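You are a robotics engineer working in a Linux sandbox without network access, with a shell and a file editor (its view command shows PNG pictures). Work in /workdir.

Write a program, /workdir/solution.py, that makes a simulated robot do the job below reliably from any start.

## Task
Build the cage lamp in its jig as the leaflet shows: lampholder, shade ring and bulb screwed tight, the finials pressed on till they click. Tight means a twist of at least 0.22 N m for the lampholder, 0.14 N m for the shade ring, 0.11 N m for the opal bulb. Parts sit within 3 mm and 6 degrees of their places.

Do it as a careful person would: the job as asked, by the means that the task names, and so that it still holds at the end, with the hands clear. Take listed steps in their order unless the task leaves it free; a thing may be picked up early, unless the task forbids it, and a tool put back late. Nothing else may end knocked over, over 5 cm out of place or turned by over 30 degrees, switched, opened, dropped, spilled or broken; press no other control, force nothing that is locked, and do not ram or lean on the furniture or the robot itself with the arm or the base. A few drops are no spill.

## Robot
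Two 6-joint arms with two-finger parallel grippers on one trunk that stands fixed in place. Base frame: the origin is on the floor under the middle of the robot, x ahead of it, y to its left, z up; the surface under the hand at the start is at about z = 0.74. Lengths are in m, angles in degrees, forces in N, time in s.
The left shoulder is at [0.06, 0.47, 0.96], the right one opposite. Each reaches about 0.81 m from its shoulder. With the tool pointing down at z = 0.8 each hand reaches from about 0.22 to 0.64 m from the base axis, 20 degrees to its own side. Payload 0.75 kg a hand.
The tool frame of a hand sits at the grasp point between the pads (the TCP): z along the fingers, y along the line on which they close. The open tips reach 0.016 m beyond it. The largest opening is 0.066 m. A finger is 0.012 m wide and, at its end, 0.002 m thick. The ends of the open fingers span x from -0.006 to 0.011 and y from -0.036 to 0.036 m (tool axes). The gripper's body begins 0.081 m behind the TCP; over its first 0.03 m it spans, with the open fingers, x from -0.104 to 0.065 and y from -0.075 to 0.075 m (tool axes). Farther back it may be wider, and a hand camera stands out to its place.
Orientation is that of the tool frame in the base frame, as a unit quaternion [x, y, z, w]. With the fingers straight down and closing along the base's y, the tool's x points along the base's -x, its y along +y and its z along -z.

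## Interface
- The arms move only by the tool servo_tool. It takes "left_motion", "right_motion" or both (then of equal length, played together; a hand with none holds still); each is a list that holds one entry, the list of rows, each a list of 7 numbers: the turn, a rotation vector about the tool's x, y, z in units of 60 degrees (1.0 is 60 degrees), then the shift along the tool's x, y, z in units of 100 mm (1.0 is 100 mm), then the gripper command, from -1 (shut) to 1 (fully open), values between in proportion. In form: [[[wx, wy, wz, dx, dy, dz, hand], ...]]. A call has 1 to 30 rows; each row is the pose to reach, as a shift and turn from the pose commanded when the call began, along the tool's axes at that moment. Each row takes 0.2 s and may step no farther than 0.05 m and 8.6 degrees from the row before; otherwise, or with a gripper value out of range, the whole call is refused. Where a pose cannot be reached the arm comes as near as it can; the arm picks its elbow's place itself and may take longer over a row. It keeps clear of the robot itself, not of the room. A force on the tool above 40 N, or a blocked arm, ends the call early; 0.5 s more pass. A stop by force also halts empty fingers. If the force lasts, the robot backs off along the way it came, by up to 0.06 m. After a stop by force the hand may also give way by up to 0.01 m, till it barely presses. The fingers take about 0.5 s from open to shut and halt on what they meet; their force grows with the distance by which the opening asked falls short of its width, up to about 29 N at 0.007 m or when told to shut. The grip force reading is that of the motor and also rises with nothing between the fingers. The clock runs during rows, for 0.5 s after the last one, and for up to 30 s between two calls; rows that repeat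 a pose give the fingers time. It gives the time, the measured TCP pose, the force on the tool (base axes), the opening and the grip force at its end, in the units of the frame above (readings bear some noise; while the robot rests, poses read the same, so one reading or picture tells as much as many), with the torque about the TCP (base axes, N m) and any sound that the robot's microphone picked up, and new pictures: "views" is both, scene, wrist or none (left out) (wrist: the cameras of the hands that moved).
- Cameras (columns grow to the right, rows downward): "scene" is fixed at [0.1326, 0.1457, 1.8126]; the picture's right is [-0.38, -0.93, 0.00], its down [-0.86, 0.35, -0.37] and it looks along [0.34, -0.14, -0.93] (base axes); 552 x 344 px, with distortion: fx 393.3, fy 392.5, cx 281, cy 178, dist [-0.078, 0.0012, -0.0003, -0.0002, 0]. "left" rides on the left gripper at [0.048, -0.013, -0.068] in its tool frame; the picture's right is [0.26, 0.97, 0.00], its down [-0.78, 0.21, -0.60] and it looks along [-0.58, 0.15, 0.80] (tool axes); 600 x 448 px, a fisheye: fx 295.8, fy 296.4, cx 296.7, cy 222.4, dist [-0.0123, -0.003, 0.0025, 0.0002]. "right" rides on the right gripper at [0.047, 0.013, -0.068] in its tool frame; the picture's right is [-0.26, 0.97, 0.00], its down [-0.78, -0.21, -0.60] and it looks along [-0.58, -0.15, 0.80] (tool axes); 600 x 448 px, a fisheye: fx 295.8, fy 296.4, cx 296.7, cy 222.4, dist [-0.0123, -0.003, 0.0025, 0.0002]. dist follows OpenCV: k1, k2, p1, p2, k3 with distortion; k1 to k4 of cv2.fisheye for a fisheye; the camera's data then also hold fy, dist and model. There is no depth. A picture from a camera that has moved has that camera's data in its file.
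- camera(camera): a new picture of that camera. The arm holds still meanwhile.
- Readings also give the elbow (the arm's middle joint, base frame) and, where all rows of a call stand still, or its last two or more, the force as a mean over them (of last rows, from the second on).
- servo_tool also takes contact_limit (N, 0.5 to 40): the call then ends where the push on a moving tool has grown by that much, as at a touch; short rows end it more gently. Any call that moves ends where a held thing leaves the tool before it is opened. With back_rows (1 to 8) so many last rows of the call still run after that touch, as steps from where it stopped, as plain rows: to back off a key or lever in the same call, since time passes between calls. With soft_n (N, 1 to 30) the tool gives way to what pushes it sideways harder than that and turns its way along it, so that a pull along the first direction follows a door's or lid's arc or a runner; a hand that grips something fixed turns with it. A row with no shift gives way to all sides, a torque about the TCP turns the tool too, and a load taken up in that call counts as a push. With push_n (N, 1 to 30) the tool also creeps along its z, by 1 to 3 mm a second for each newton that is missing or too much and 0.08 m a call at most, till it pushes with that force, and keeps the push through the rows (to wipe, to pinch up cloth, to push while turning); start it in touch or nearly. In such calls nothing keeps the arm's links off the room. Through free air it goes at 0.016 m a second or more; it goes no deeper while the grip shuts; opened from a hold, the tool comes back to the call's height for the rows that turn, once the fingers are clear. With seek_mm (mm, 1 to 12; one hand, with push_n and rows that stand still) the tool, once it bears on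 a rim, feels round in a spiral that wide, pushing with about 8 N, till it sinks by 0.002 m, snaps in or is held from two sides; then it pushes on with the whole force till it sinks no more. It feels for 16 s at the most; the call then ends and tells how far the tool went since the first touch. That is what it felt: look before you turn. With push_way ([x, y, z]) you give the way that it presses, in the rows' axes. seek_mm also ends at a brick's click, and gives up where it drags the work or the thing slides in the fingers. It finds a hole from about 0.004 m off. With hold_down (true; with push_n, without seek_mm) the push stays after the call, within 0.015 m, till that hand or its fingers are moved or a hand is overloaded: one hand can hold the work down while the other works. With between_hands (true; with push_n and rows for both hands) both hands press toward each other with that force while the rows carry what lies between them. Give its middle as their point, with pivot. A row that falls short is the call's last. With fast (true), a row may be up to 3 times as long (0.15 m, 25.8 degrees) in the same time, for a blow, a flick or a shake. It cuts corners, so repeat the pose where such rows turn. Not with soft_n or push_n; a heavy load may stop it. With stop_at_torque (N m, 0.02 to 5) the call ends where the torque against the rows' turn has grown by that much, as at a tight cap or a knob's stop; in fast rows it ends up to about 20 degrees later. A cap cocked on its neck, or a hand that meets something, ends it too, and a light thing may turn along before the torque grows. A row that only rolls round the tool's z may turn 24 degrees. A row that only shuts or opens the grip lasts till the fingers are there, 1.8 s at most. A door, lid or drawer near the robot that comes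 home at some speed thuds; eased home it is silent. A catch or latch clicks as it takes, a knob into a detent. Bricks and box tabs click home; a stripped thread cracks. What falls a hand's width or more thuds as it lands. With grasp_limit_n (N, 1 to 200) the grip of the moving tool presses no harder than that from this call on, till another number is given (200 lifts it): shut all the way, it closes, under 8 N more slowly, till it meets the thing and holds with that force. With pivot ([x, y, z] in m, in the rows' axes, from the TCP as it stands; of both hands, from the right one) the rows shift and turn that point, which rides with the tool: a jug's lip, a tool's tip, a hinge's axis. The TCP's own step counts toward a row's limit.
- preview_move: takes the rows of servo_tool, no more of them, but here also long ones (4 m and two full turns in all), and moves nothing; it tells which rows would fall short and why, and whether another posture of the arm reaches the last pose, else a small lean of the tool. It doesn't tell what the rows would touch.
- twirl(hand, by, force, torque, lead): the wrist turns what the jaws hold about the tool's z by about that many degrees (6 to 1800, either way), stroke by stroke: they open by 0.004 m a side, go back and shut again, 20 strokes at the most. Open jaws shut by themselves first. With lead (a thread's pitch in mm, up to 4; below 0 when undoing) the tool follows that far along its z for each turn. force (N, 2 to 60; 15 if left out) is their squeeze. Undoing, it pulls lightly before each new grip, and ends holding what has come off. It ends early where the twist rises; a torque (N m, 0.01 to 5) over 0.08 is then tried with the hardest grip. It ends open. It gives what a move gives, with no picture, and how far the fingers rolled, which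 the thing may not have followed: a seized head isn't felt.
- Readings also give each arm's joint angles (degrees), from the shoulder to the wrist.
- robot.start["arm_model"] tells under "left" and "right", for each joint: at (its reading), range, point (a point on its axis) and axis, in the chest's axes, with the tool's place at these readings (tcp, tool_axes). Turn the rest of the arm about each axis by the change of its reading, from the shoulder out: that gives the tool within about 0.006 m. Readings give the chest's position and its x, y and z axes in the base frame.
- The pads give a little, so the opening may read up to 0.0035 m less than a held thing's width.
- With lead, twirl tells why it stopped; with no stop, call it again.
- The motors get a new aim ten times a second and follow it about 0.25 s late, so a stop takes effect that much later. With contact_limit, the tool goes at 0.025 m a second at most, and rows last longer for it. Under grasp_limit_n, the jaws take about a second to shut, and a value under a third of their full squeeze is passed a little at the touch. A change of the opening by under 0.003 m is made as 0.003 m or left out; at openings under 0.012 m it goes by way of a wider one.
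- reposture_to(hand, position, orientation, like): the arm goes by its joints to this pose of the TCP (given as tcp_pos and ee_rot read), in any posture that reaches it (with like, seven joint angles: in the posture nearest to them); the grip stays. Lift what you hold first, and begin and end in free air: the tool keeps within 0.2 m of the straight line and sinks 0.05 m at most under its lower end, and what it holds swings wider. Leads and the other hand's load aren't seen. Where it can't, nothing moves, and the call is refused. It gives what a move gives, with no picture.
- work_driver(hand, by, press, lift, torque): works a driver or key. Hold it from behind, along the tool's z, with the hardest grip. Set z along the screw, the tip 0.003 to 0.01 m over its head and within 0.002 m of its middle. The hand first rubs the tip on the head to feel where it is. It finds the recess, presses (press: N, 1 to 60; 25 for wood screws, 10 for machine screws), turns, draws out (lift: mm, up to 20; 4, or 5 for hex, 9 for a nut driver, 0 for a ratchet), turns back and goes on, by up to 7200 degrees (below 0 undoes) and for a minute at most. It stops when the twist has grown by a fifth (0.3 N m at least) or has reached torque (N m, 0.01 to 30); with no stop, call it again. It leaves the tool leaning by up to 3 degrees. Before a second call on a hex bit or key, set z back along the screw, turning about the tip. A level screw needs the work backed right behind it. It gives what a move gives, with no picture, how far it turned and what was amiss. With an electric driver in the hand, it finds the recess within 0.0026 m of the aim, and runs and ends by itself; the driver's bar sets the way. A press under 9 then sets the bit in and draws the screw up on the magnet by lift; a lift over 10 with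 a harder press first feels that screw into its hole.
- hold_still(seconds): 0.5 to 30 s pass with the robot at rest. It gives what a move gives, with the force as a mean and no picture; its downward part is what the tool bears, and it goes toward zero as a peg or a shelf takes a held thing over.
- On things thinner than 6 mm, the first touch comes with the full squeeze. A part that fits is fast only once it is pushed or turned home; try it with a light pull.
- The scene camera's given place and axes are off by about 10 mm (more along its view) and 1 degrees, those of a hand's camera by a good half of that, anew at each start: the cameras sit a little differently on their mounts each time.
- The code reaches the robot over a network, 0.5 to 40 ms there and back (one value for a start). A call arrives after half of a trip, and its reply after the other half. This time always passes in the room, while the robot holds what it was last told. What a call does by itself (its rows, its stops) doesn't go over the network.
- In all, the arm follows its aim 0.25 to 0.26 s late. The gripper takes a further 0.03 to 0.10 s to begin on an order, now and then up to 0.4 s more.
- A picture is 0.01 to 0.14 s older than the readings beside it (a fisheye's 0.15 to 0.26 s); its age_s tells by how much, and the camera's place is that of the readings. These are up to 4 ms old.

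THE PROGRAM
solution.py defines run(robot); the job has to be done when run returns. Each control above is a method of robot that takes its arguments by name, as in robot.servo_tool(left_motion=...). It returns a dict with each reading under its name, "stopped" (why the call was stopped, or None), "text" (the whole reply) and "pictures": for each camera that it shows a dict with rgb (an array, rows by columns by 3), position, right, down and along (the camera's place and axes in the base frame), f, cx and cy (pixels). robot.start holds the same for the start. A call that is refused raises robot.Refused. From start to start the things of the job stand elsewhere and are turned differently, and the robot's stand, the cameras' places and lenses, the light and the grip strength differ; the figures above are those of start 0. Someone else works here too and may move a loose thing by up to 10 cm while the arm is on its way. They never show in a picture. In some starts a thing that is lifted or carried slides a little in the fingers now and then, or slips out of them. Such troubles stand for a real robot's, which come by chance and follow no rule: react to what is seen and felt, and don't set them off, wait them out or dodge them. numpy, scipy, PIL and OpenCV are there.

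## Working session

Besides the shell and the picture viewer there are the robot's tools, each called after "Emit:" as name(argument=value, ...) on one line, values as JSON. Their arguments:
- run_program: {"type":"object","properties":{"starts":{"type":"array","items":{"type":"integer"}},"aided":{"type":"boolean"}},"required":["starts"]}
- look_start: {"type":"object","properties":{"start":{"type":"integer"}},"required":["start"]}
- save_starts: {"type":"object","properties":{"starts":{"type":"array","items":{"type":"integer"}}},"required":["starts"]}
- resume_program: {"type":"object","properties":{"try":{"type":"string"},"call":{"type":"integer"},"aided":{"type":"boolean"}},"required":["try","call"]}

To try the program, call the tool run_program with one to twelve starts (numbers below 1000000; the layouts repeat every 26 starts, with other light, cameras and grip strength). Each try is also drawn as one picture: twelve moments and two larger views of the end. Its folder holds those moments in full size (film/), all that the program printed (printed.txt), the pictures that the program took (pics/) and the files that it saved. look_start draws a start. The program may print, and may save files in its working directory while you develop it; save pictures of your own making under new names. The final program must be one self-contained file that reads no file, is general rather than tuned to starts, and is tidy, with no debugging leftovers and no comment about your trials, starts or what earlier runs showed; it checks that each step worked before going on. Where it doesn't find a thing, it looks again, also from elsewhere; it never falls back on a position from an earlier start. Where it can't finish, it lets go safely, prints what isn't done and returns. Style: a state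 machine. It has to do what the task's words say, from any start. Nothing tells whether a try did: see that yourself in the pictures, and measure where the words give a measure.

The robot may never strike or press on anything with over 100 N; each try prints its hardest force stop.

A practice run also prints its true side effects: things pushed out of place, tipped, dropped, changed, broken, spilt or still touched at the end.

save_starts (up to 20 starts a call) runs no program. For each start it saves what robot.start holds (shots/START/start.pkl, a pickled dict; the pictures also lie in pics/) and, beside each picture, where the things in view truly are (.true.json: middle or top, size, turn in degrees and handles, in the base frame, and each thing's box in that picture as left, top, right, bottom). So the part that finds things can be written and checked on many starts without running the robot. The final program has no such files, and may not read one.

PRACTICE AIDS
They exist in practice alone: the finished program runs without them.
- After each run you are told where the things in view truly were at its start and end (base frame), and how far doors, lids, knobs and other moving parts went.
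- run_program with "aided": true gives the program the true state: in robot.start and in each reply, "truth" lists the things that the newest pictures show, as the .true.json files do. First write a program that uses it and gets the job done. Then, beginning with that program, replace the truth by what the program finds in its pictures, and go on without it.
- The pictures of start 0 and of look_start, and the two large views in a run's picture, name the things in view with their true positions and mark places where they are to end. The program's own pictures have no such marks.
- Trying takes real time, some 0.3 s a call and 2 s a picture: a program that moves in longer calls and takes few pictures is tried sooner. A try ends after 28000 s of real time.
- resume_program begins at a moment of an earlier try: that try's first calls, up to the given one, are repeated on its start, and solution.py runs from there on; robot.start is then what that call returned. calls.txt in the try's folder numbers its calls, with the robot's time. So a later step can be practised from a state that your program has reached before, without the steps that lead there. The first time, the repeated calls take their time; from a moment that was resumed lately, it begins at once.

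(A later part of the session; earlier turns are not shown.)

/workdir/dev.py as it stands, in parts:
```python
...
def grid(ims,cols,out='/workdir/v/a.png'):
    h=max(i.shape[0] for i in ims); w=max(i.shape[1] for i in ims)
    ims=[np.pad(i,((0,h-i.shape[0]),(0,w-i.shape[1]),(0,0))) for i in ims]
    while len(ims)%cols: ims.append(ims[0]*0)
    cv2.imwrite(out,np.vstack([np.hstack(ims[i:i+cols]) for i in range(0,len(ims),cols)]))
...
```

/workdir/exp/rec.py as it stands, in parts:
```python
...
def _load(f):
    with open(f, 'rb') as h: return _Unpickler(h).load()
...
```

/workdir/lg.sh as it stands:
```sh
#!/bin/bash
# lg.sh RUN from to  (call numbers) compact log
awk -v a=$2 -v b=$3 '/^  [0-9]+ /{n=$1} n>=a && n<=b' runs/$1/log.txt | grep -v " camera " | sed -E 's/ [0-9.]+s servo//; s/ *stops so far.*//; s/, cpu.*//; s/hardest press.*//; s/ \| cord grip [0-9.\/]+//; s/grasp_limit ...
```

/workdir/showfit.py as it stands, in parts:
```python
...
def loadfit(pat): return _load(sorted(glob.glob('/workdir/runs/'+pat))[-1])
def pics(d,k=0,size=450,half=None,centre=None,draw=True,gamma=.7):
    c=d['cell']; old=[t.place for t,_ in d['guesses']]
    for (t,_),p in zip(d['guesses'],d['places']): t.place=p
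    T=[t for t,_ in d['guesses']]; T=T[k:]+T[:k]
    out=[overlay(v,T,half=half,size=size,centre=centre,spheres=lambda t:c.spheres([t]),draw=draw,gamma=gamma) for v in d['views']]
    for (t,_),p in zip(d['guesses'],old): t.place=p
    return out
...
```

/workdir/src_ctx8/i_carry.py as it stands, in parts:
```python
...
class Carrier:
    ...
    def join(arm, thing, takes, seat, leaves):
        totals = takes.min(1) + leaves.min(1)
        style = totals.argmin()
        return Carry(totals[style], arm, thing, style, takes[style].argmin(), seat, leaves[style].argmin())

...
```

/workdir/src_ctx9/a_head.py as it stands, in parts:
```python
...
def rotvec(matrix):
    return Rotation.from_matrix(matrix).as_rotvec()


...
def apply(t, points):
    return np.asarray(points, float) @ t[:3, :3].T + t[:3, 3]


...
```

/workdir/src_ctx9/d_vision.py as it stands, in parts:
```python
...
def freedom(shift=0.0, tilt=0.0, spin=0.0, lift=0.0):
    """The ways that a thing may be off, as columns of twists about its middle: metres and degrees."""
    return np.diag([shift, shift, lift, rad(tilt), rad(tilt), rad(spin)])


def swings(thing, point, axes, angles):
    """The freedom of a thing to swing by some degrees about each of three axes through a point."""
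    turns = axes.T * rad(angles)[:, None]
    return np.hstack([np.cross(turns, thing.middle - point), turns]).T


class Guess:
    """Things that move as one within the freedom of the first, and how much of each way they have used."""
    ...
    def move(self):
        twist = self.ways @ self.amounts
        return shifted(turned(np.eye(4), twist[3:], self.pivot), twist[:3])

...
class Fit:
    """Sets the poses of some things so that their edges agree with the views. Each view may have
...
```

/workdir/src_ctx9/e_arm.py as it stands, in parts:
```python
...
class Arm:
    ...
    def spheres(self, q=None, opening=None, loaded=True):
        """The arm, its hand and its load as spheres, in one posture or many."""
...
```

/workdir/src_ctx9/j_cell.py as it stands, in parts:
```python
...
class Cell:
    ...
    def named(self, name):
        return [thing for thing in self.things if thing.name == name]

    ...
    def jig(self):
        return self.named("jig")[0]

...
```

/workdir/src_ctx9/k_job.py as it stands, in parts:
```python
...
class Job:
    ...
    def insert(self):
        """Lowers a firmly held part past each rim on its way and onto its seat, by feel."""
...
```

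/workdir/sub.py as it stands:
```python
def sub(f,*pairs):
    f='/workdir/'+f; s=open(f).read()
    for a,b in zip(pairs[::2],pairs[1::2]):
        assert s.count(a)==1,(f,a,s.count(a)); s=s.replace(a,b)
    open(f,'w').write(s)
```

```bash
cd /workdir; ./lg.sh 018_start47 782 890 175 | sed -E 's/ \| jig.*drift/ drift/; s/ \(call.*//; s/ T\[.*\]//' | grep -v "^PROBE\|^BACK_OFF\|^RECOVER"
```

```text
  782 l7  seat[17.2 328.1 -21.8][-1.5 2.2 -88.8] w5.0 F[-1 1 -2]
BRING rib
  783 l28  seat[192.4 365.4 99.0][-107.0 -8.0 137.2] w5.0 F[2 -0 1]
  784 l28  seat[101.6 73.5 120.2][-15.9 -9.7 -1.0] w5.0 F[-8 7 -1]
  785 l27  seat[-2.2 -0.1 29.4][-0.0 0.5 -0.2] w5.0 F[7 -9 0]
ALIGN rib
  787 r16   w65.6 F[4 4 1]
  FIT 0788_45_rib 2 rib 0.80/198 d[3.3 2.6 -1.8][1.0 -1.4 -0.2] | jig 0.67/119 hub 0.83/161 shade ring 0.76/124 bulb 0.29/186 lampholder 0.60/60 d[-0.3 0.0 0.0][-0.1 0.8 -2.6]
  789 l5  seat[-1.7 0.6 24.7][-0.1 0.4 -0.1] w5.0 F[7 -9 -1]
  790 l4  seat[-1.7 0.3 25.3][-0.1 0.4 -0.1] w5.0 F[-0 0 -2]
  791 l4  seat[0.1 0.8 25.2][0.2 0.2 0.1] w5.0 F[-4 7 -3]
  792 l7  seat[5.2 1.9 19.2][-0.3 -0.6 0.2] w5.0 F[5 -8 2]
  793 l6  seat[-2.4 -1.4 27.0][-0.1 0.2 -0.1] w5.0 F[7 -11 -1]
  FIT 0795_46_rib 2 rib 0.77/203 d[-3.7 -0.4 0.4][-0.3 1.5 -0.1] | jig 0.69/119 hub 0.83/160 shade ring 0.77/123 bulb 0.26/188 lampholder 0.56/60 d[-0.2 0.0 0.0][0.0 0.6 -2.5]
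  796 l20  seat[3.4 1.3 19.0][0.0 3.6 0.1] w5.0 F[11 -14 0]
  797 l20  seat[1.2 -0.7 19.5][-0.3 -0.4 -0.1] w5.0 F[-3 5 -1]
  798 l6  seat[-0.7 -0.2 30.4][-0.3 0.0 0.1] w5.0 F[-2 2 -0]
  FIT 0800_47_rib 2 rib 0.78/200 d[-3.5 -0.1 0.5][0.0 1.8 0.4] | jig 0.68/119 hub 0.83/154 shade ring 0.79/118 bulb 0.29/183 lampholder 0.53/59 d[-0.3 -0.0 0.0][-0.0 0.7 -2.3]
  801 l5  seat[-2.1 -0.9 25.7][0.1 0.3 -0.2] w5.0 F[3 -6 -1]
  802 l4  seat[-1.2 -1.4 28.2][-0.1 0.3 -0.2] w5.0 F[3 -6 -0]
  803 l4  seat[-2.0 0.6 25.5][0.3 0.4 -0.3] w5.0 F[-3 6 -3]
  804 l4  seat[-0.8 -1.5 28.3][-0.1 0.2 -0.3] w5.0 F[5 -7 -1]
  805 l7  seat[1.6 -0.2 20.1][-0.4 -0.5 0.0] w5.0 F[-1 2 1]
  806 l6  seat[0.2 -0.1 29.3][-0.1 -0.1 -0.1] w5.0 F[5 -8 0]
  FIT 0808_48_rib 2 rib 0.77/212 d[-2.4 0.1 -0.1][-0.1 1.0 -0.1] | jig 0.72/119 hub 0.86/154 shade ring 0.77/120 bulb 0.26/180 lampholder 0.57/62 d[-0.3 -0.0 0.0][-0.0 0.6 -2.
  809 l22  seat[1.9 -2.9 19.9][3.4 0.2 0.0] w5.0 F[10 -16 -1]
  810 l22  seat[4.2 0.6 18.6][-0.4 -0.6 0.1] w5.1 F[6 -8 1]
  811 l6  seat[-1.1 -1.3 28.9][-0.0 0.1 -0.3] w5.0 F[1 -1 -2]
  SETBACK the rib did not go in
BRING rib
  812 l4  seat[-1.1 -0.8 33.2][0.0 0.1 -0.1] w5.0 F[-0 -1 -2]
ALIGN rib
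  FIT 0815_49_rib 3 rib 0.82/330 d[1.0 0.2 -0.3][0.2 -0.2 0.7] | jig 0.72/238 hub 0.87/296 shade ring 0.78/223 bulb 0.23/327 lampholder 0.49/113 d[-0.4 -0.1 0.0][-0.1 0.7 -3.1
  816 l5  seat[0.9 -0.5 28.7][-0.6 0.2 0.0] w5.0 F[-1 3 -2]
  817 l7  seat[2.7 0.7 19.0][-0.2 -0.5 -0.0] w5.0 F[-2 4 -1]
  818 l6  seat[-2.0 -1.1 30.1][0.1 0.2 -0.5] w5.0 F[-4 6 -3]
  FIT 0820_50_rib 2 rib 0.76/212 d[-0.2 -0.1 -0.6][0.1 0.2 0.1] | jig 0.71/119 hub 0.81/157 shade ring 0.76/116 bulb 0.30/190 lampholder 0.48/65 d[-0.4 -0.0 0.0][0.0 0.8 -2.5]
  821 l22  seat[1.6 -3.1 19.4][3.5 -0.0 -0.1] w5.0 F[7 -13 -2]
  822 l22  seat[1.2 -1.2 18.7][-0.3 -0.5 0.1] w5.0 F[1 -2 0]
  823 l6  seat[-0.6 -1.3 29.2][-0.1 -0.1 -0.3] w5.0 F[1 0 -2]
  FIT 0825_51_rib 2 rib 0.78/204 d[-0.7 0.0 1.1][-0.1 0.5 0.4] | jig 0.73/119 hub 0.85/152 shade ring 0.77/117 bulb 0.30/188 lampholder 0.52/59 d[-0.4 -0.0 0.0][-0.0 0.8 -2.6]
  826 l4  seat[-0.8 0.1 26.6][0.1 0.2 -0.3] w5.0 F[2 -1 -2]
  827 l4  seat[-0.7 0.6 26.8][0.2 0.2 -0.2] w5.0 F[2 -2 -3]
  828 l4  seat[-0.1 0.7 27.6][0.1 0.1 -0.2] w5.0 F[-2 4 -4]
  829 l7  seat[4.5 2.1 19.2][0.0 -0.6 0.3] w5.0 F[3 -4 2]
  830 l6  seat[-0.8 -0.3 28.8][-0.1 0.1 0.0] w5.0 F[-2 3 -2]
  FIT 0832_52_rib 2 rib 0.78/221 d[-2.2 -0.2 -0.0][-0.0 0.9 -0.2] | jig 0.73/119 hub 0.85/154 shade ring 0.80/117 bulb 0.29/183 lampholder 0.52/60 d[-0.3 0.0 0.0][-0.0 0.8 -2.
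  833 l19  seat[4.9 -0.1 19.2][0.0 3.2 0.2] w5.1 F[10 -13 -1]
  834 l18  seat[1.1 -1.0 19.7][-0.4 -0.6 -0.1] w5.0 F[-4 6 -1]
  835 l6  seat[-0.7 -0.7 28.5][-0.2 -0.2 -0.0] w5.0 F[-3 6 -3]
  SETBACK the rib did not go in
REPLAN rib
BRING rib
  836 l4  seat[-0.1 -1.9 34.3][-0.4 -0.2 0.0] w5.0 F[3 -5 -0]
ALIGN rib
  FIT 0839_53_rib 3 rib 0.81/343 d[-1.1 0.0 -0.2][0.1 0.9 1.2] | jig 0.71/238 hub 0.86/303 shade ring 0.78/218 bulb 0.24/325 lampholder 0.51/108 d[-0.3 -0.1 0.0][-0.1 0.6 -3.1
  840 l6  seat[-0.2 -1.3 29.1][-0.3 -0.0 -0.2] w5.0 F[-4 7 -3]
  841 l4  seat[1.3 -1.7 27.3][-0.3 -0.1 0.2] w5.0 F[4 -4 -1]
  842 l4  seat[-0.1 -0.2 26.9][-0.1 0.1 0.2] w5.0 F[-0 1 -2]
  843 l7  seat[1.8 -0.4 19.9][-0.4 -0.4 0.1] w5.0 F[-1 3 1]
  844 l6  seat[0.5 0.5 28.8][-0.0 0.0 0.0] w5.0 F[-2 2 -2]
  FIT 0846_54_rib 2 rib 0.79/214 d[-0.8 0.0 -0.1][-0.0 0.3 -0.3] | jig 0.71/119 hub 0.84/153 shade ring 0.75/119 bulb 0.27/190 lampholder 0.49/55 d[-0.4 -0.0 0.0][0.0 0.7 -2.7
  847 l19  seat[4.4 -1.8 19.3][-0.1 3.5 0.0] w5.0 F[1 -2 4]
  848 l19  seat[0.1 -3.5 19.5][-0.6 -0.3 -0.3] w5.0 F[5 -6 -0]
  849 l6  seat[-0.9 -1.5 32.9][-0.5 -0.1 -0.1] w5.0 F[-5 7 -2]
  FIT 0851_55_rib 2 rib 0.77/211 d[0.7 0.1 -0.8][0.0 -0.1 0.9] | jig 0.69/119 hub 0.84/152 shade ring 0.75/115 bulb 0.31/190 lampholder 0.47/55 d[-0.4 0.0 0.0][0.0 0.7 -2.7] d
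  852 l4  seat[0.2 -2.0 30.2][-0.3 -0.2 0.2] w5.0 F[3 -4 -0]
  853 l4  seat[0.3 -1.4 29.3][-0.6 -0.0 -0.0] w5.0 F[4 -6 -1]
  854 l4  seat[0.3 0.3 29.0][-0.2 0.1 0.1] w5.0 F[-2 4 -1]
  855 l7  seat[1.6 -0.9 18.5][-0.2 -0.3 0.2] w5.0 F[4 -5 -0]
  856 l6  seat[-0.3 -1.3 29.9][-0.2 -0.0 0.1] w5.0 F[6 -9 -1]
  FIT 0858_56_rib 2 rib 0.77/213 d[0.1 0.4 0.2][0.0 0.3 0.4] | jig 0.70/119 hub 0.83/154 shade ring 0.74/117 bulb 0.29/190 lampholder 0.47/56 d[-0.4 -0.0 0.0][0.1 0.7 -2.6] dr
  859 l20  seat[2.5 -1.8 19.2][3.5 -0.1 0.0] w5.0 F[8 -11 -1]
  860 l20  seat[0.8 -1.0 18.5][-0.4 -0.4 0.0] w5.0 F[1 -3 -1]
  861 l6  seat[-0.3 -1.7 30.0][-0.2 -0.1 -0.0] w5.0 F[-2 1 -1]
  SETBACK the rib did not go in
REPLAN rib
BRING rib
  862 l4  seat[0.4 -0.6 34.1][-0.3 -0.0 -0.1] w5.0 F[-0 2 -2]
ALIGN rib
  FIT 0865_57_rib 3 rib 0.80/369 d[-0.9 0.3 -0.1][0.3 0.5 0.4] | jig 0.70/238 hub 0.85/300 shade ring 0.78/219 bulb 0.27/329 lampholder 0.50/108 d[-0.4 -0.1 0.0][-0.0 0.6 -3.1
  866 l5  seat[0.6 -1.4 29.3][-0.1 -0.3 0.2] w5.0 F[-2 4 -1]
  867 l4  seat[0.4 -1.7 29.1][-0.4 -0.3 -0.2] w5.0 F[0 1 -2]
  868 l4  seat[0.7 0.0 25.7][0.2 -0.1 -0.0] w5.0 F[3 -4 -2]
  869 l6  seat[2.8 1.2 18.6][-0.2 -0.5 0.3] w5.0 F[-3 5 -1]
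  870 l6  seat[0.1 -1.3 30.2][-0.4 -0.1 0.0] w5.0 F[-0 0 -2]
  FIT 0872_58_rib 2 rib 0.76/217 d[-1.4 -0.0 -0.4][0.0 0.6 -0.1] | jig 0.68/119 hub 0.83/153 shade ring 0.75/117 bulb 0.28/193 lampholder 0.48/55 d[-0.4 -0.0 0.0][0.1 0.6 -2.6
  873 l21  seat[1.7 -3.2 19.1][3.5 0.2 -0.1] w5.0 F[6 -8 -4]
  874 l20  seat[2.5 -2.3 18.3][-0.5 -0.5 -0.0] w5.0 F[5 -6 0]
LOWER rib
  875 l5  seat[7.4 3.8 15.6][-0.9 -0.9 1.0] w5.1 F[4 -2 2]
  FIT 0877_59_rib 2 rib 0.78/193 d[-4.6 -5.3 2.5][-2.1 1.6 -0.6] | jig 0.71/119 hub 0.80/161 shade ring 0.84/123 bulb 0.28/183 lampholder 0.50/59 d[-0.2 -0.1 0.0][-0.7 0.3 -2.
  878 l6  seat[-0.1 -0.2 30.3][-0.1 -0.2 -0.0] w5.0 F[4 -7 -1]
  FIT 0880_60_rib 2 rib 0.80/220 d[2.7 4.2 -1.2][1.7 -0.8 0.4] | jig 0.70/119 hub 0.81/156 shade ring 0.79/116 bulb 0.25/189 lampholder 0.48/58 d[-0.3 -0.0 0.0][0.0 0.6 -2.6] 
  881 l5  seat[-0.5 -0.5 27.0][-0.1 0.1 -0.1] w5.0 F[2 -1 -2]
  882 l7  seat[2.6 -0.3 18.9][-0.4 -0.3 -0.2] w5.0 F[1 -2 -0]
  883 l6  seat[0.2 -1.9 32.1][-0.3 -0.1 0.0] w5.0 F[4 -4 0]
  FIT 0885_61_rib 2 rib 0.75/216 d[-0.4 0.5 -0.4][0.2 0.2 0.1] | jig 0.67/119 hub 0.83/150 shade ring 0.75/113 bulb 0.28/193 lampholder 0.48/53 d[-0.3 0.0 0.0][0.1 0.7 -2.6] d
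  886 l18  seat[3.0 -2.2 19.1][-0.4 3.5 0.2] w5.0 F[9 -13 -2]
  887 l18  seat[0.7 -2.9 19.3][-0.6 -0.5 0.1] w5.0 F[-4 5 -0]
  888 l6  seat[0.7 -1.6 30.6][-0.4 -0.1 0.2] w5.0 F[0 -1 -1]
  SETBACK the rib did not go in
REPLAN rib
BRING rib
  889 l4  seat[0.2 -1.2 34.2][-0.3 -0.1 0.0] w5.0 F[1 -3 -1]
ALIGN rib
```

```bash
cd /workdir; export OMP_NUM_THREADS=1; cat showfit.py; cat src/d_vision.py
```

```text
from dev import *
exec(compile(open('/workdir/exp/rec.py').read().split('class _Robot')[0],'rec','exec'))
for _n in ('lampholder', 'sleeve', 'shade ring', 'bulb'): SHAPES['x' + _n] = SHAPES[_n]
def loadfit(pat): return _load(sorted(glob.glob('/workdir/runs/'+pat))[-1])
def pics(d,k=0,size=450,half=None,centre=None,draw=True,gamma=.7):
    c=d['cell']; old=[t.place for t,_ in d['guesses']]
    for (t,_),p in zip(d['guesses'],d['places']): t.place=p
    T=[t for t,_ in d['guesses']]; T=T[k:]+T[:k]
    out=[overlay(v,T,half=half,size=size,centre=centre,spheres=lambda t:c.spheres([t]),draw=draw,gamma=gamma) for v in d['views']]
    for (t,_),p in zip(d['guesses'],old): t.place=p
    return out
if __name__=='__main__':
    ims=[]
    for p in sys.argv[1:]: ims+=pics(loadfit(p))
    grid(ims,min(len(ims),4 if len(ims)>6 else 3 if len(ims)>4 else len(ims)))
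# --------------------------------------------------------------- measuring

def hidden(eye, points, spheres, depth=0.005):
    """Which points lie behind any of the spheres (rows of centre and radius)."""
    rays, ways = points - eye, spheres[:, :3] - eye
    far, near = norm(rays, axis=1), norm(ways, axis=1)
    rays, ways = rays / far[:, None], ways / near[:, None]
    size = np.arcsin(np.minimum(spheres[:, 3] / near, 1))
    middle = unit(rays.mean(0))
    reach = np.arccos(np.clip(rays @ middle, -1, 1)).max()
    keep = (np.arccos(np.clip(ways @ middle, -1, 1)) < reach + size) & (near < far.max()) & (size < 1.5)
    return ((rays @ ways[keep].T > np.cos(size[keep])) & (near[keep] < far[:, None] - depth)).any(1)


def visible_edges(thing, place, eye, spheres, most):
    """The edge points of a thing that show from an eye, and which of them are outlines."""
    s = thing.shape
    sight = unit(apply(inverse(place), eye) - s.points)
    facing = (s.faces * sight[:, None]).sum(-1) > 0.02
    outline = (facing[:, 0] != facing[:, 1]) | (s.marked & facing[:, 0])
    keep = (outline | (facing.all(1) & s.sharp)) & (np.abs((s.ways * sight).sum(1)) < 0.93)
    index = np.flatnonzero(keep)
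    index = index[np.unique(np.linspace(0, len(index) - 1, most).astype(int))]
    points = apply(place, s.points[index])
    own = np.c_[apply(place, s.beads), np.full(len(s.beads), 0.75 * BEAD)]
    index = index[~(hidden(eye, points, own, 0.007) | hidden(eye, points, spheres))]
    return index, outline[index]


class Trace:
    """A thing's edges as one view should show them, and the steps in the picture across each."""

    PEAKS, ROUGHNESS = 5, 0.0002

    def __init__(self, view, thing, place, spheres, reach, most=300):
        s = thing.shape
        index, outline = visible_edges(thing, place, view.eye, np.vstack([spheres, view.robot]), most)
        seen = view.inside(view.project(apply(place, s.points[index])), 6)
        index, self.outline = index[seen], outline[seen]
        self.points = apply(place, s.points[index])
        self.pixels = view.project(self.points)
        slopes = (view.project(self.points[:, None] + 1e-5 * np.eye(3)) - self.pixels[:, None]) / 1e-5
        along, out = (np.einsum("ni,nij->nj", v[index] @ place[:3, :3].T, slopes) for v in (s.ways, s.outward))
        along = unit(along)
        self.across = along[:, ::-1] * [1, -1]
        self.across *= np.where((self.across * out).sum(1) < 0, -1, 1)[:, None]
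        self.slide = np.einsum("nij,nj->ni", slopes, self.across)
        self.scale = norm(self.slide, axis=1)
        self.steps, self.strengths = self.find_steps(view, along, reach, s.tones[index] * self.outline)
        self.strengths *= np.where(self.outline, 1, 0.5)[:, None]

    def find_steps(self, view, along, reach, tones):
        if not len(along):
            return np.zeros((2, 0, self.PEAKS))
        offsets = np.arange(-reach - 2, reach + 3)
        line = self.pixels[:, None] + offsets[:, None] * self.across[:, None]
        colours = sum(sample(view.rgb, line + k * along[:, None]) for k in (-1.2, 0, 1.2)) / 3
        change = (colours[:, 2:] - colours[:, :-2]) / 2
        size = norm(change, axis=-1)
        contrast = norm(change / (colours[:, 1:-1] + 30), axis=-1)
        strength = contrast ** 2 / (contrast ** 2 + 0.06 ** 2)
        strength *= np.where((change @ [0, 1, 2]) * tones[:, None] > 0, 0.35, 1)
        before, here, after = size[:, :-2], size[:, 1:-1], size[:, 2:]
        strength = strength[:, 1:-1] * (here > before) * (here >= after)
        steps = offsets[2:-2] + (after - before) / np.maximum(4 * here - 2 * before - 2 * after, 1e-6)
        best = np.argsort(-strength, axis=1)[:, :self.PEAKS]
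        return np.take_along_axis(np.clip(steps, -reach, reach), best, 1), np.take_along_axis(strength, best, 1)

    def agreement(self, offsets, width):
        """How well each step in the picture fits its edge, were the edges moved by offsets."""
        widths = np.hypot(width, self.ROUGHNESS * width ** 2 * self.scale)
        return self.strengths * np.exp(-0.5 * ((self.steps - offsets[:, None]) / widths[:, None]) ** 2)


def freedom(shift=0.0, tilt=0.0, spin=0.0, lift=0.0):
    """The ways that a thing may be off, as columns of twists about its middle: metres and degrees."""
    return np.diag([shift, shift, lift, rad(tilt), rad(tilt), rad(spin)])


def swings(thing, point, axes, angles):
    """The freedom of a thing to swing by some degrees about each of three axes through a point."""
    turns = axes.T * rad(angles)[:, None]
    return np.hstack([np.cross(turns, thing.middle - point), turns]).T


class Guess:
    """Things that move as one within the freedom of the first, and how much of each way they have used."""

    def __init__(self, things, ways=freedom()):
        if len(things) == 1 and things[0].round:
            axis = things[0].place[:3, 2]
            ways = np.vstack([ways[:3], ways[3:] - np.outer(axis, axis @ ways[3:])])
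        self.things, self.pivot = things, things[0].middle
        self.ways = ways[:, norm(ways, axis=0) > 1e-9]
        self.amounts = np.zeros(self.ways.shape[1])

    @property
    def move(self):
        twist = self.ways @ self.amounts
        return shifted(turned(np.eye(4), twist[3:], self.pivot), twist[:3])

    def traces(self, view, drift, screens, reach, most):
        return [Trace(view, thing, shifted(self.move @ thing.place, drift), screens[thing], reach, most)
                for thing in self.things]

    def slopes(self, trace):
        """How far each edge point moves across its edge in the picture with each way."""
        return np.hstack([trace.slide, np.cross(trace.points - apply(self.move, self.pivot), trace.slide)]) @ self.ways

    def search(self, views, drifts, screens):
        """Takes the amounts, up to two or three, at which most edges meet steps."""
        scale = max(view.focal[0] / norm(view.eye - self.pivot) for view in views)
        slack = norm(self.ways[:3], axis=1).max() + self.things[0].shape.radius * norm(self.ways[3:], axis=1).max() / 2
        reach = int(np.clip(2.5 * slack * scale, 5, 40))
        traces = [trace for view, drift in zip(views, drifts)
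                  for trace in self.traces(view, drift, screens, reach, 500 // max(2, len(views), len(self.things)))]
        slopes = np.float32(np.concatenate([self.slopes(trace) for trace in traces]))
        if len(slopes) < 8:
            return self.amounts
        grid, rows = np.arange(-reach - 4, reach + 4.5, 0.5), np.arange(len(slopes))
        steps, strengths = (np.concatenate([getattr(t, n) for t in traces]) for n in ("steps", "strengths"))
        chance = np.random.default_rng(0)
        tries = chance.normal(size=(2000, len(self.amounts)))
        stride = 1 / np.sqrt((slopes ** 2).mean(0) * len(self.amounts) + 4)
        for width in np.geomspace(max(1.2, reach / 8), 1, 5):
            table = (strengths[..., None] * np.exp(-0.5 * ((steps[..., None] - grid) / width) ** 2)).max(1)
            cells = np.clip(2 * (np.float32(tries) @ slopes.T - grid[0]) + 0.5, 0, len(grid) - 1).astype(int)
            scores = table[rows, cells].mean(1) - (0.003 + 0.6 / len(slopes)) * (tries ** 2).sum(1)
            best = tries[np.argsort(-scores)[:40]]
            spread = 1.5 * width * stride * chance.normal(size=(800, len(stride)))
            tries = np.vstack([best, np.repeat(best, 20, 0) + spread])
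        self.amounts = best[0]
        return self.amounts


class Fit:
    """Sets the poses of some things so that their edges agree with the views. Each view may have
    drifted a little, which the landmarks among the things tell."""

    def __init__(self, guesses, views, spheres_without, drift=0.0006, landmarks=()):
        self.guesses, self.views, self.drift = guesses, views, drift
        self.screens = {thing: spheres_without(thing) for guess in guesses for thing in guess.things}
        self.drifts = np.zeros((len(views), 3))
        for k, view in enumerate(views if landmarks else ()):
            self.drifts[k] = drift * Guess(landmarks, freedom(drift, lift=drift)).search([view], [0], self.screens)
        for guess in guesses:
            if guess.ways.size:
                guess.search(views, self.drifts, self.screens)
        for _ in range(2):
            self.refine()
        self.places = {thing: guess.move @ thing.place for guess in guesses for thing in guess.things}

    def refine(self):
        state = np.concatenate([guess.amounts for guess in self.guesses] + [self.drifts.ravel() / self.drift])
        ends = np.cumsum([0] + [len(guess.amounts) for guess in self.guesses] + [3] * len(self.views))
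        blocks = []
        for k, guess in enumerate(self.guesses):
            for n, (view, drift) in enumerate(zip(self.views, self.drifts), len(self.guesses)):
                reach = int(np.clip(0.003 * view.focal[0] / norm(view.eye - guess.pivot), 6, 14))
                for thing, trace in zip(guess.things, guess.traces(view, drift, self.screens, reach, 300)):
                    slopes = np.zeros((len(trace.points), len(state)))
                    slopes[:, ends[k]:ends[k + 1]] = guess.slopes(trace)
                    slopes[:, ends[n]:ends[n + 1]] = trace.slide * self.drift
                    blocks.append((thing, trace, slopes))
        change = np.zeros(len(state))
        for width in (2, 2, 1.5, 1.2, 1, 0.8, 0.8, 0.8):
            normal, pull = np.eye(len(state)), -state
            for _, trace, slopes in blocks:
                fits = trace.agreement(slopes @ change, width)
                weights = 0.4 * trace.strengths * fits / (fits.sum(1, keepdims=True) + 0.1)
                weights /= 1 + (trace.ROUGHNESS * trace.scale[:, None]) ** 2
                normal += slopes.T @ (slopes * weights.sum(1)[:, None])
                pull += slopes.T @ (weights * trace.steps).sum(1)
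            change = np.linalg.solve(normal, pull)
        for k, guess in enumerate(self.guesses):
            guess.amounts = (state + change)[ends[k]:ends[k + 1]]
        self.drifts = (state + change)[ends[len(self.guesses)]:].reshape(-1, 3) * self.drift
        self.seen, met = Counter(), Counter()
        for thing, trace, slopes in blocks:
            self.seen[thing] += trace.outline.sum()
            met[thing] += trace.agreement(slopes @ change, 1.2).max(1)[trace.outline].sum()
        self.support = {thing: met[thing] / (count + 3) for thing, count in self.seen.items()}
```

```bash
cd /workdir; cat src/c_shapes.py; for s in 35 46 40 47; do echo $s; grep "FIT.*_rib \|FIT.*_hoop\|FIT.*_finial" runs/018_start$s/log.txt | grep hub | sed -E 's/.*d\[[^]]*\]\[[^ ]* [^ ]* ([^]]*)\] drift.*/\1/' | tr '\n' ' '; echo; done
```

```text
# ------------------------------------------------------------------ shapes
# Shapes are given in millimetres, as stacks of rings that run counter-clockwise.

BEAD = 0.0025
DARK, PLAIN, BRIGHT = -1, 0, 1
SIXTHS = rad(60) * np.arange(6)


def ring(radius, z, sides=48):
    return polar(radius, np.arange(sides) * 2 * np.pi / sides, z)


def hexagon(flats, z):
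    return ring(flats / np.sqrt(3), z, 6)


def oblong(x0, x1, y0, y1, z):
    return np.array([[x1, y0, z], [x1, y1, z], [x0, y1, z], [x0, y0, z]], float)


def lathe(*profile):
    return np.array([ring(radius, z) for radius, z in profile])


def box(x0, x1, y0, y1, z0, z1):
    return np.array([oblong(x0, x1, y0, y1, z) for z in (z0, z1)])


def bar(path, across, width, depth):
    """A bar along a flat path: its width lies across the path's plane, its depth in it."""
    path, across = np.array(path, float), np.array(across, float)
    ways = unit(np.diff(path, axis=0))
    ways = np.vstack([ways[:1], unit(ways[1:] + ways[:-1]) / norm(ways[1:] + ways[:-1], axis=1)[:, None] * 2,
                      ways[-1:]])
    section = oblong(-depth / 2, depth / 2, -width / 2, width / 2, 0)
    return path[:, None] + section[:, :1] * np.cross(across, ways)[:, None] + section[:, 1:2] * across


def six_round(rings):
    return [rings @ rot(2, angle).T for angle in SIXTHS]


class Shape:
    """The edges and the skin of a thing. Solids and marks (outlines on a level face) come
    with their tone against what is around them."""

    def __init__(self, solids, marks=(), spacing=2.0):
        self.spacing, self.rows, skin = spacing, [], []
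        for rings, tone in solids:
            ends = [np.broadcast_to(r.mean(0), r.shape)[None] for r in (rings[0], rings[-1])]
            a = np.concatenate([ends[0], rings, ends[1]])
            b = np.roll(a, -1, 1)
            faces = unit(np.cross(b[1:] - a[:-1], a[1:] - b[:-1]))
            self.add(a[1:-1], b[1:-1], faces[:-1], faces[1:], tone)
            self.add(a[1:-2], a[2:-1], np.roll(faces, 1, 1)[1:-1], faces[1:-1], tone)
            for i, k in np.ndindex(faces.shape[:2]):
                corners = np.array([[a[i, k], b[i, k]], [a[i + 1, k], b[i + 1, k]]])
                u, v = (self.shares(norm(np.diff(corners, axis=n), axis=-1).max(), 2 * spacing) for n in (0, 1))
                skin.append(np.einsum("ia,jb,abc->ijc", np.c_[1 - u, u], np.c_[1 - v, v], corners).reshape(-1, 3)
                            - 2 * faces[i, k])
        for outline, tone in marks:
            after = np.roll(outline, -1, 0)
            facing = np.broadcast_to(unit(np.cross(outline, after).sum(0)), outline.shape)
            self.add(outline, after, facing, facing, tone, np.cross(after - outline, facing))
        rows = np.concatenate(self.rows)
        self.points, self.ways, self.outward = rows[:, :3] / 1000, rows[:, 3:6], rows[:, 6:9]
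        self.faces, self.tones = rows[:, 9:15].reshape(-1, 2, 3), rows[:, 15]
        self.marked = rows[:, 16] > 0
        self.sharp = (self.faces[:, 0] * self.faces[:, 1]).sum(1) < 0.8
        skin = np.concatenate(skin)
        self.beads = skin[np.unique(np.round(skin / (1.6 * spacing)), axis=0, return_index=True)[1]] / 1000
        self.bead = BEAD * max(1, spacing / 2.5)
        coarse = self.beads[np.unique(np.round(self.beads / 0.009), axis=0, return_index=True)[1]]
        self.coarse = np.c_[coarse, np.full(len(coarse), 0.004)]
        self.middle, self.bottom = (self.points.min(0) + self.points.max(0)) / 2, self.points[:, 2].min()
        self.radius = norm(self.points - self.middle, axis=1).max()

    @staticmethod
    def shares(length, spacing):
        count = max(1, round(length / spacing))
        return (np.arange(count) + 0.5) / count

    def add(self, starts, ends, one, other, tone, outward=None):
        marked = outward is not None
        columns = (starts, ends, one, other, outward if marked else one + other)
        for a, b, m, n, out in zip(*(np.reshape(c, (-1, 3)) for c in columns)):
            shares = self.shares(norm(b - a), self.spacing)[:, None]
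            rest = np.r_[unit(b - a), unit(out), m, n, tone, marked]
            self.rows.append(np.hstack([a + shares * (b - a), np.tile(rest, (len(shares), 1))]))


def balls(x0, x1, y0, y1, z0, z1, radius):
    """Spheres that fill a box, as rows of centre and radius in metres."""
    lines = [np.linspace(a + 0.7 * radius, b - 0.7 * radius, int(np.ceil((b - a) / (1.4 * radius))))
             if b - a > 2 * radius else [(a + b) / 2] for a, b in ((x0, x1), (y0, y1), (z0, z1))]
    centres = np.stack(np.meshgrid(*lines), -1).reshape(-1, 3)
    return np.c_[centres, np.full(len(centres), radius)] / 1000


def finger_balls():
    rows, z = [], 15.0
    while z > -75:
        x0, x1, y0, y1 = (np.interp(-z, [-16, 0, 40, 55], column) for column in
                          ([-2, -7, -26, -33], [8, 13, 24, 27], [0, 0, 2, 3], [2.5, 8, 27, 29]))
        radius = max((y1 - y0) / 2, 1.5)
        rows.append(balls(x0, x1, y0, y1, z, z, radius))
        z -= 1.3 * radius
    return np.vstack(rows)


FINGER = finger_balls()
PALM = np.vstack([balls(-38, 20, -80, 80, -103, -75, 15), balls(-35, 25, -28, 28, -140, -100, 30),
                  balls(-104, -45, -38, 38, -152, -97, 25), balls(28, 70, -30, 30, -108, -62, 17),
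                  balls(-35, 35, -35, 35, -245, -130, 42)])
SLAB = np.array([0.177, 0.837])  # The top front edge of what the arms stand on, as x and z.
BODY = np.array([np.r_[shoulder(side) - drop * UP, radius] for side in SIDES
                 for drop, radius in ((0.1, 0.075), (0.19, 0.1))])


def fingers(opening):
    finger = FINGER + [0, opening / 2, 0, 0]
    return np.vstack([finger, finger * [1, -1, 1, 1]])


def hand_balls(opening):
    return np.vstack([fingers(opening), PALM])


def placed(t, spheres):
    return np.c_[apply(t, spheres[:, :3]), spheres[:, 3]]


RIB_PATH = np.array([(x, 0, z) for x, z in ((0, 4.4), (0, 26.3), (31.8, 46.3), (59.9, 118.8), (35.7, 154.9), (35.7, 166.3))])
DOME = [(27.3 * np.cos(a), 76.3 + 27.3 * np.sin(a)) for a in rad(np.arange(0, 81, 16))]
SLANT = pose((0, 0, 4), rot(1, rad(30)))

SHAPES = {
    "jig": lambda: Shape(
        [(box(-54.8, 54.8, -54.8, 54.8, 0, 11.8), PLAIN), (lathe((21, 11.8), (21, 33)), PLAIN)],
        [(hexagon(22.6, 33), DARK)] + [(ring(4, 12, 12) + [x, y, 0], PLAIN) for x in (-42, 42) for y in (-42, 42)]),
    "racks": lambda: Shape(
        [(box(75, 135, -415, -165, 0, 24), PLAIN), (box(-5, 45, 140, 440, 0, 24), PLAIN),
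         (box(-160, 30, -321, -309, 0, 12), PLAIN), (box(-160, 30, -391, -379, 0, 12), PLAIN)], spacing=2.5),
    "leaflet": lambda: Shape([(apply(SLANT, box(0, 4, -210, 210, 0, 301)), BRIGHT)], spacing=6),
    "cord grip": lambda: Shape(
        [(np.array([hexagon(21.6, 0.1), hexagon(21.6, 30)]), DARK), (np.array([hexagon(13.7, 30), hexagon(13.7, 85)]), DARK),
         (lathe((4.3, 85), (4.3, 97.9)), DARK)], spacing=1.5),
    "collar": lambda: Shape([(lathe((19, 0.1), (26.8, 5), (26.8, 16)), DARK)], [(ring(8.3, 16, 24), DARK)]),
    "hub": lambda: Shape(
        [(lathe((52, 0), (52, 26)), DARK), (lathe((15, 26), (15, 40)), PLAIN)],
        [(hexagon(14.3, 40), DARK)] + [(slot @ rot(2, rad(30)).T, DARK) for slot in six_round(oblong(35, 45, -2.6, 2.6, 26))]),
    "lampholder": lambda: Shape(
        [(lathe((19.1, 0.3), (19.1, 56)), PLAIN)],
        [(ring(13.4, 56, 32), DARK), (ring(5.3, 0.3, 24)[::-1], DARK)]),
    "sleeve": lambda: Shape([(lathe((22, 0.3), (22, 49.2)), DARK)], [(ring(19.7, 49.2), DARK)]),
    "shade ring": lambda: Shape([(lathe((26.9, 0.3), (26.9, 11.4)), DARK)], [(ring(19.4, 11.4), PLAIN)]),
    "bulb": lambda: Shape([(lathe((12.7, 0), (12.7, 25)), PLAIN), (lathe((14.3, 25), (17.2, 40), (25.6, 66), *DOME), BRIGHT)]),
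    "rib": lambda: Shape(
        [(bar(RIB_PATH, (0, 1, 0), 4, 5.2), DARK), (box(-5.4, 10.8, -5.2, 5.2, 0, 4.4), DARK),
         (box(-4.7, 4.7, -1.8, 1.8, -21.4, 0), DARK), (box(28.4, 43, -2, 2, 166.3, 170.7), DARK),
         (lathe((1.7, 170.7), (1.7, 180), (0.3, 184.5))[:, ::4] + [35.7, 0, 0], PLAIN)], spacing=1.5),
    "hoop": lambda: Shape(
        [(part, DARK) for part in six_round(bar(polar(76.3, np.linspace(0.11, rad(60) - 0.11, 8), 2.5), UP, 4.4, 9.3))
         + six_round(box(66, 86.8, -8.2, 8.2, 0.3, 4.7))],
        [(eye, DARK) for eye in six_round(oblong(71.2, 81.6, -2.7, 2.7, 4.7))]),
    "finial": lambda: Shape([(lathe((7.4, 0), (7.4, 9.5), (6.4, 14), (3, 16.2))[:, ::2], PLAIN)], spacing=1.2),
}
35
-1.3 -1.2 -0.7 -0.8 -0.8 -0.8 -0.1 -0.3 -0.2 -0.2 -0.6 -0.7 -0.6 -0.7 -0.3 -0.6 -0.5 -0.3 -0.1 0.1 0.2 0.1 -0.1 -0.2 -0.1 -0.5 -0.5 -0.6 0.0 -0.1 -0.1 -0.3 -0.3 -0.3 -0.3 -0.3 0.0 0.0 -0.2 0.3 0.4 0.0 0.4 0.6 0.4 1.7 0.4 1.4 -0.5 -0.1 0.3 0.5 -1.9 0.6 -0.4 
46
-1.5 -1.4 -0.7 -0.8 -0.8 -1.1 -0.4 0.5 0.3 0.3 0.1 0.1 -0.2 0.1 0.1 0.2 0.5 0.7 0.7 0.5 0.7 0.5 0.5 0.6 0.6 0.4 0.4 1.0 1.5 0.6 -2.0 -2.4 -1.2 1.2 0.9 -0.9 -1.0 1.8 2.6 -0.3 -0.7 0.1 0.4 1.4 0.7 0.7 1.6 1.1 2.6 2.4 
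40
-0.3 0.0 -0.1 -0.0 -0.3 -0.4 -0.3 -0.4 -0.2 -0.4 -0.5 -0.6 -0.4 -0.3 0.1 0.2 0.1 0.5 0.5 -0.5 -0.1 0.1 0.2 0.3 0.3 0.4 -0.0 -1.5 1.3 1.0 -0.4 0.7 1.7 0.7 1.2 0.6 0.8 1.6 2.7 2.4 -0.2 0.5 0.9 0.1 0.6 0.5 -0.3 
47
-3.9 -3.8 -4.1 -3.9 -4.3 -3.9 -3.9 -4.0 -4.3 -4.0 -3.4 -3.3 -2.6 -2.4 -2.3 -2.6 -2.5 -2.3 -2.5 -3.1 -2.5 -2.6 -2.6 -3.1 -2.7 -2.7 -2.6 -3.1 -2.6 -2.6 -2.6 -2.6 -2.9 -2.6 -2.7 -2.7 -3.3 -2.4 -2.5 -2.3 -2.8 -2.6 -2.4 -2.1 -2.2 -1.7 1.0 1.4 1.2 -0.5 0.2 1.4 2.0 2.0 1.5 1.8 1.0 1.9 2.2 2.2 2.2 1.4 1.2 1.1 1.1 1.2 1.7 0.9 
```

```bash
cd /workdir; export OMP_NUM_THREADS=1; cp -r src src_ctx10a; python - <<'E'
from sub import sub
sub('src/d_vision.py','''    index = index[~(hidden(eye, points, own, 0.007) | hidden(eye, points, spheres))]''',
'''    depths = np.where(s.marked[index], 0.0005, 0.005)[:, None]
    index = index[~(hidden(eye, points, own, 0.007) | hidden(eye, points, spheres, depths))]''',
'def hidden(eye, points, spheres, depth=0.005):','def hidden(eye, points, spheres, depth):')
E
grep -n "hidden(" src/*.py; cat > exp/t_yaw.py <<'E'
import sys; sys.path.insert(0,'/workdir')
from showfit import *
for s in sys.argv[1:]:
    out=[]; last=None
    for f in sorted(glob.glob('/workdir/runs/018_start%s/fit/*_rib.pkl'%s)+glob.glob('/workdir/runs/018_start%s/fit/*_hoop.pkl'%s)):
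        d=_load(f); c=d['cell']; G=d['groups']
        if len(G)<3: continue
        n=sum(t.name=='rib' for t in c.fitted); stem=G[-1].things
        old=np.degrees(rotvec(G[-1].move[:3,:3]))[2]
        if (n,len(d['views']))==last and n!=2: continue
        last=(n,len(d['views']))
        r=[]
        for sig in (3,):
            g=Guess(stem, np.hstack([swings(stem[0], c.jig.middle, np.eye(3), (0.4, 0.4, sig)), freedom(0.0003)]))
            fit=Fit([Guess([c.jig]),g],d['views'],lambda t:c.spheres([t]),0.0016,[c.jig]+stem)
            r.append('%.1f'%np.degrees(rotvec(g.move[:3,:3]))[2])
        out.append('%d:%.1f>%s'%(n,old,'/'.join(r)))
    print(s,' '.join(out),flush=True)
E
python exp/t_yaw.py 47 46 & python exp/t_yaw.py 35 40; wait
```

```text
src/d_vision.py:3:def hidden(eye, points, spheres, depth):
src/d_vision.py:27:    index = index[~(hidden(eye, points, own, 0.007) | hidden(eye, points, spheres, depths))]
src/f_plan.py:119:        lost = hidden(cameras[k, :3, 3], points, np.vstack([screens, placed(tools[k], fingers(OPEN))]), 0.008)Traceback (most recent call last):
  File "/workdir/exp/t_yaw.py", line 6, in <module>
    d=_load(f); c=d['cell']; G=d['groups']
      ^^^^^
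NameError: name '_load' is not defined. Did you mean: 'float'?
Traceback (most recent call last):
  File "/workdir/exp/t_yaw.py", line 6, in <module>
    d=_load(f); c=d['cell']; G=d['groups']
      ^^^^^
NameError: name '_load' is not defined. Did you mean: 'float'?
```

```bash
cd /workdir; export OMP_NUM_THREADS=1; sed -i 's/d=_load(f)/d=loadfit(f[14:])/' exp/t_yaw.py; python exp/t_yaw.py 47 46 & python exp/t_yaw.py 35 40; wait
```

```text
35 0:-1.3>-1.7 1:-0.8>-1.0 2:-0.6>-0.6 2:-0.7>-0.6 2:-0.6>-0.5 2:-0.7>-0.7 2:-0.3>-0.3 2:-0.6>-0.7 2:-0.5>-0.7 3:-0.3>-0.6 4:-0.1>-0.3 5:-0.6>-1.6 5:-0.3>-0.4 5:-0.3>-0.8 5:0.0>-0.4 5:0.0>-1.3 6:0.0>0.7
40 0:-0.3>-0.2 1:-0.3>-0.3 2:-0.2>-0.1 2:-0.4>-0.5 2:-0.5>-0.6 2:-0.6>-0.5 3:-0.4>-0.5 4:-0.5>-0.5 5:0.3>0.5 6:-0.4>3.1
47 0:-3.9>-4.6 0:-4.3>-4.6 0:-3.9>-4.5 1:-3.4>-4.3 2:-2.6>-3.3 2:-2.5>-3.3 2:-2.3>-3.1 2:-2.5>-3.2 2:-3.1>-3.5 2:-2.5>-3.2 2:-2.6>-3.4 2:-2.6>-3.4 2:-3.1>-3.5 2:-2.7>-3.5 2:-2.7>-3.6 2:-2.6>-3.5 2:-3.1>-3.5 2:-2.6>-3.4 2:-2.6>-3.4 2:-2.6>-3.5 2:-2.6>-3.5 2:-2.9>-3.4 2:-2.6>-3.5 2:-2.7>-3.6 2:-2.7>-3.5 2:-3.3>-3.8 2:-2.4>-3.4 2:-2.5>-3.5 2:-2.3>-3.4 3:-2.8>-3.3 4:-1.7>-2.6 5:-0.5>-2.1 6:1.5>1.4 6:2.2>2.9 6:2.2>-2.9
46 0:-1.5>-2.1 1:-1.1>-1.3 2:0.1>0.2 2:0.1>0.1 2:-0.2>-0.1 2:0.1>0.2 2:0.1>0.1 3:0.2>0.2 4:0.5>0.5 5:0.4>0.2 6:-2.0>-4.2 6:-0.9>-0.9 6:-1.0>-4.4
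```

```bash
cd /workdir; export OMP_NUM_THREADS=1; python - <<'E'
from showfit import *
ims=[]
for p in ('018_start47/fit/0865*','018_start47/fit/0877*'):
    d=loadfit(p); c=d['cell']
    hub=c.named('hub')[0]; centre=apply(hub.place,[0,0.04,0.034])
    ims+=pics(d,half=0.028,centre=centre,size=500,gamma=.55)
ims+=pics(d,half=0.028,centre=centre,size=500,draw=False,gamma=.55)[1:]
grid(ims,3)
E
```

```text
(no output)
```

View /workdir/v/a.png

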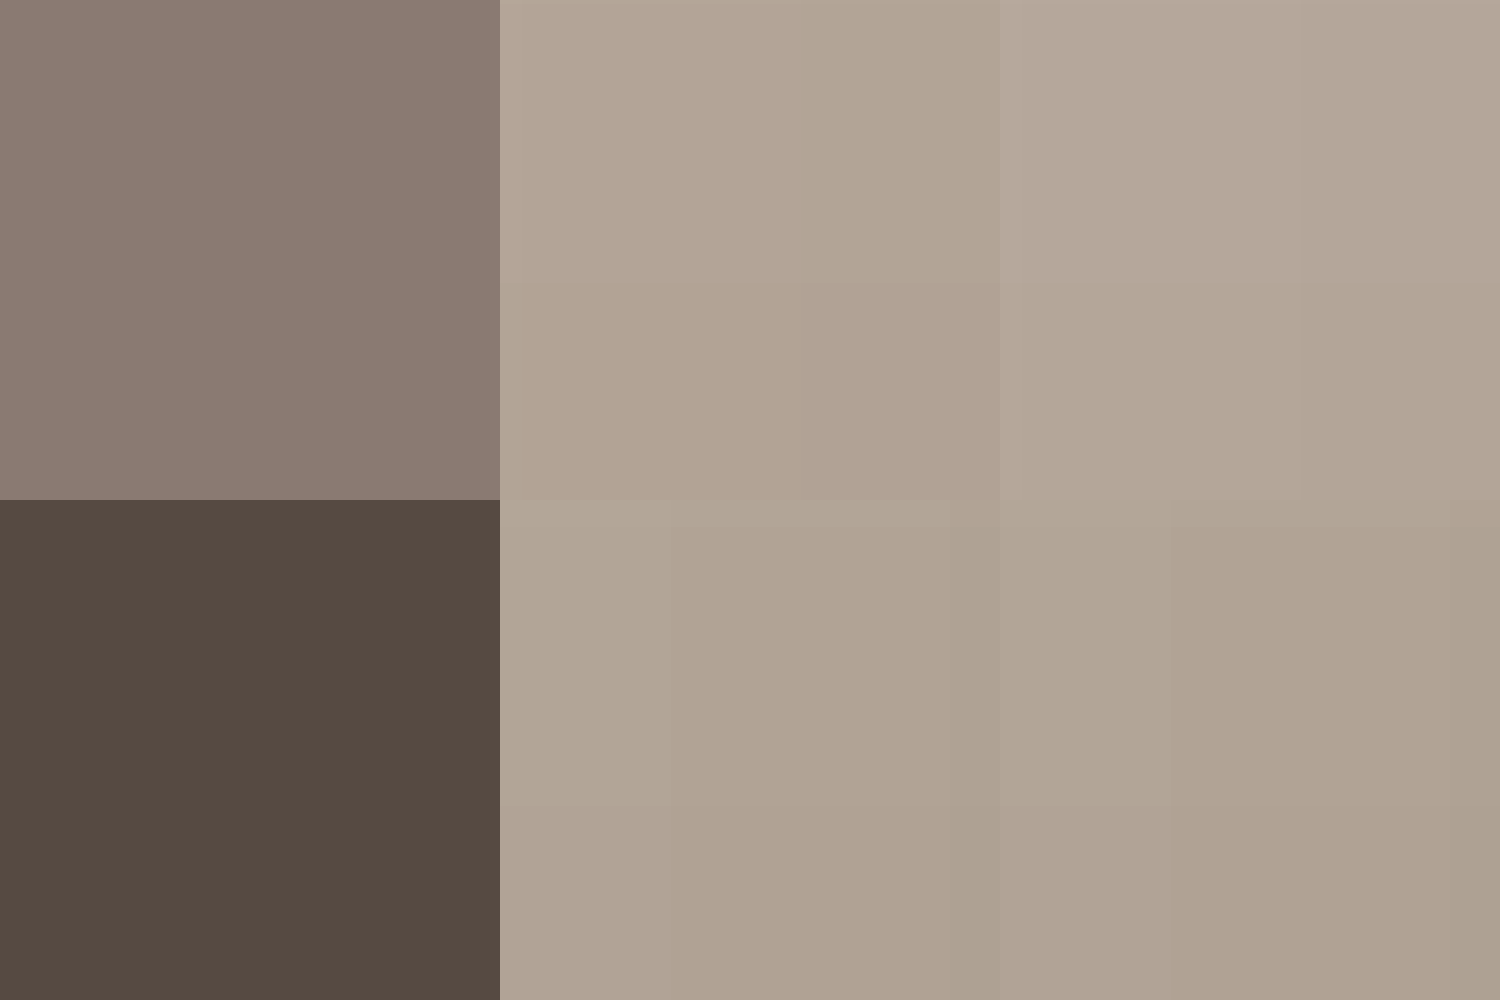

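```bash
cd /workdir; export OMP_NUM_THREADS=1; grep -n "def overlay" -A22 dev.py; python - <<'E'
from showfit import *
ims=[]
for p in ('018_start47/fit/0865*','018_start47/fit/0877*'):
    d=loadfit(p); c=d['cell']
    hub=c.named('hub')[0]; centre=apply(hub.place,[0,0.04,0.034])
    ims+=pics(d,half=55,centre=centre,size=500,gamma=.55)
ims+=pics(d,half=55,centre=centre,size=500,draw=False,gamma=.55)[1:]
grid(ims,3)
E
```

```text
45:def overlay(v,things,half=None,size=600,centre=None,gamma=0.7,spheres=NONE,draw=True,robot=False):
46-    c=v.project(apply(things[0].place,things[0].shape.middle) if centre is None else np.array(centre))
47-    if half is None: half=1.15*things[0].shape.radius*v.focal[0]/norm(v.eye-apply(things[0].place,things[0].shape.middle))+6
48-    k=size/2/half; M=np.array([[-k,0,size/2+k*c[0]],[0,-k,size/2+k*c[1]]])
49-    im=cv2.warpAffine(v.rgb,M,(size,size),flags=cv2.INTER_CUBIC)
50-    im=np.ascontiguousarray((255*(np.clip(im,0,255)/255)**gamma).astype(np.uint8)[...,::-1])
51-    if draw:
52-      for t in things:
53-        tr=Trace(v,t,t.place,spheres(t) if callable(spheres) else spheres,4,600); a=tr.agreement(np.zeros(len(tr.points)),1.2).max(1,initial=0)/np.where(tr.outline,1,.5)
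54-        for p,o,g in zip(tr.pixels@M[:,:2].T+M[:,2],tr.outline,a):
55-            cv2.circle(im,(int(p[0]*8),int(p[1]*8)),10,((0,255,0) if g>0.4 else (0,0,255)) if o else (255,200,0),-1,cv2.LINE_AA,3)
56-    if robot:
57-        for s in v.robot:
58-            d=norm(s[:3]-v.eye)
59-            if d<s[3]*1.2 or (s[:3]-v.eye)@v.camera[:3,2]<0.2*d: continue
60-            p=M@np.r_[v.project(s[:3]),1]; cv2.circle(im,(int(p[0]),int(p[1])),int(k*v.focal[0]*np.arcsin(s[3]/d)),(255,0,255),1,cv2.LINE_AA)
61-    return im
62-import json
63-class Fake:
64-    pass
65-def survey(run,cal=True):
66-    if isinstance(run,int): run=sorted(glob.glob('/workdir/runs/*_start%d/log.pkl'%run),key=lambda f:'007' not in f and '008' not in f)[0][:-8]
67-    L=pickle.load(open(run+'/log.pkl','rb')); c=Fake(); c.arms=[Arm(c,k) for k in SIDES]; V=[]
```

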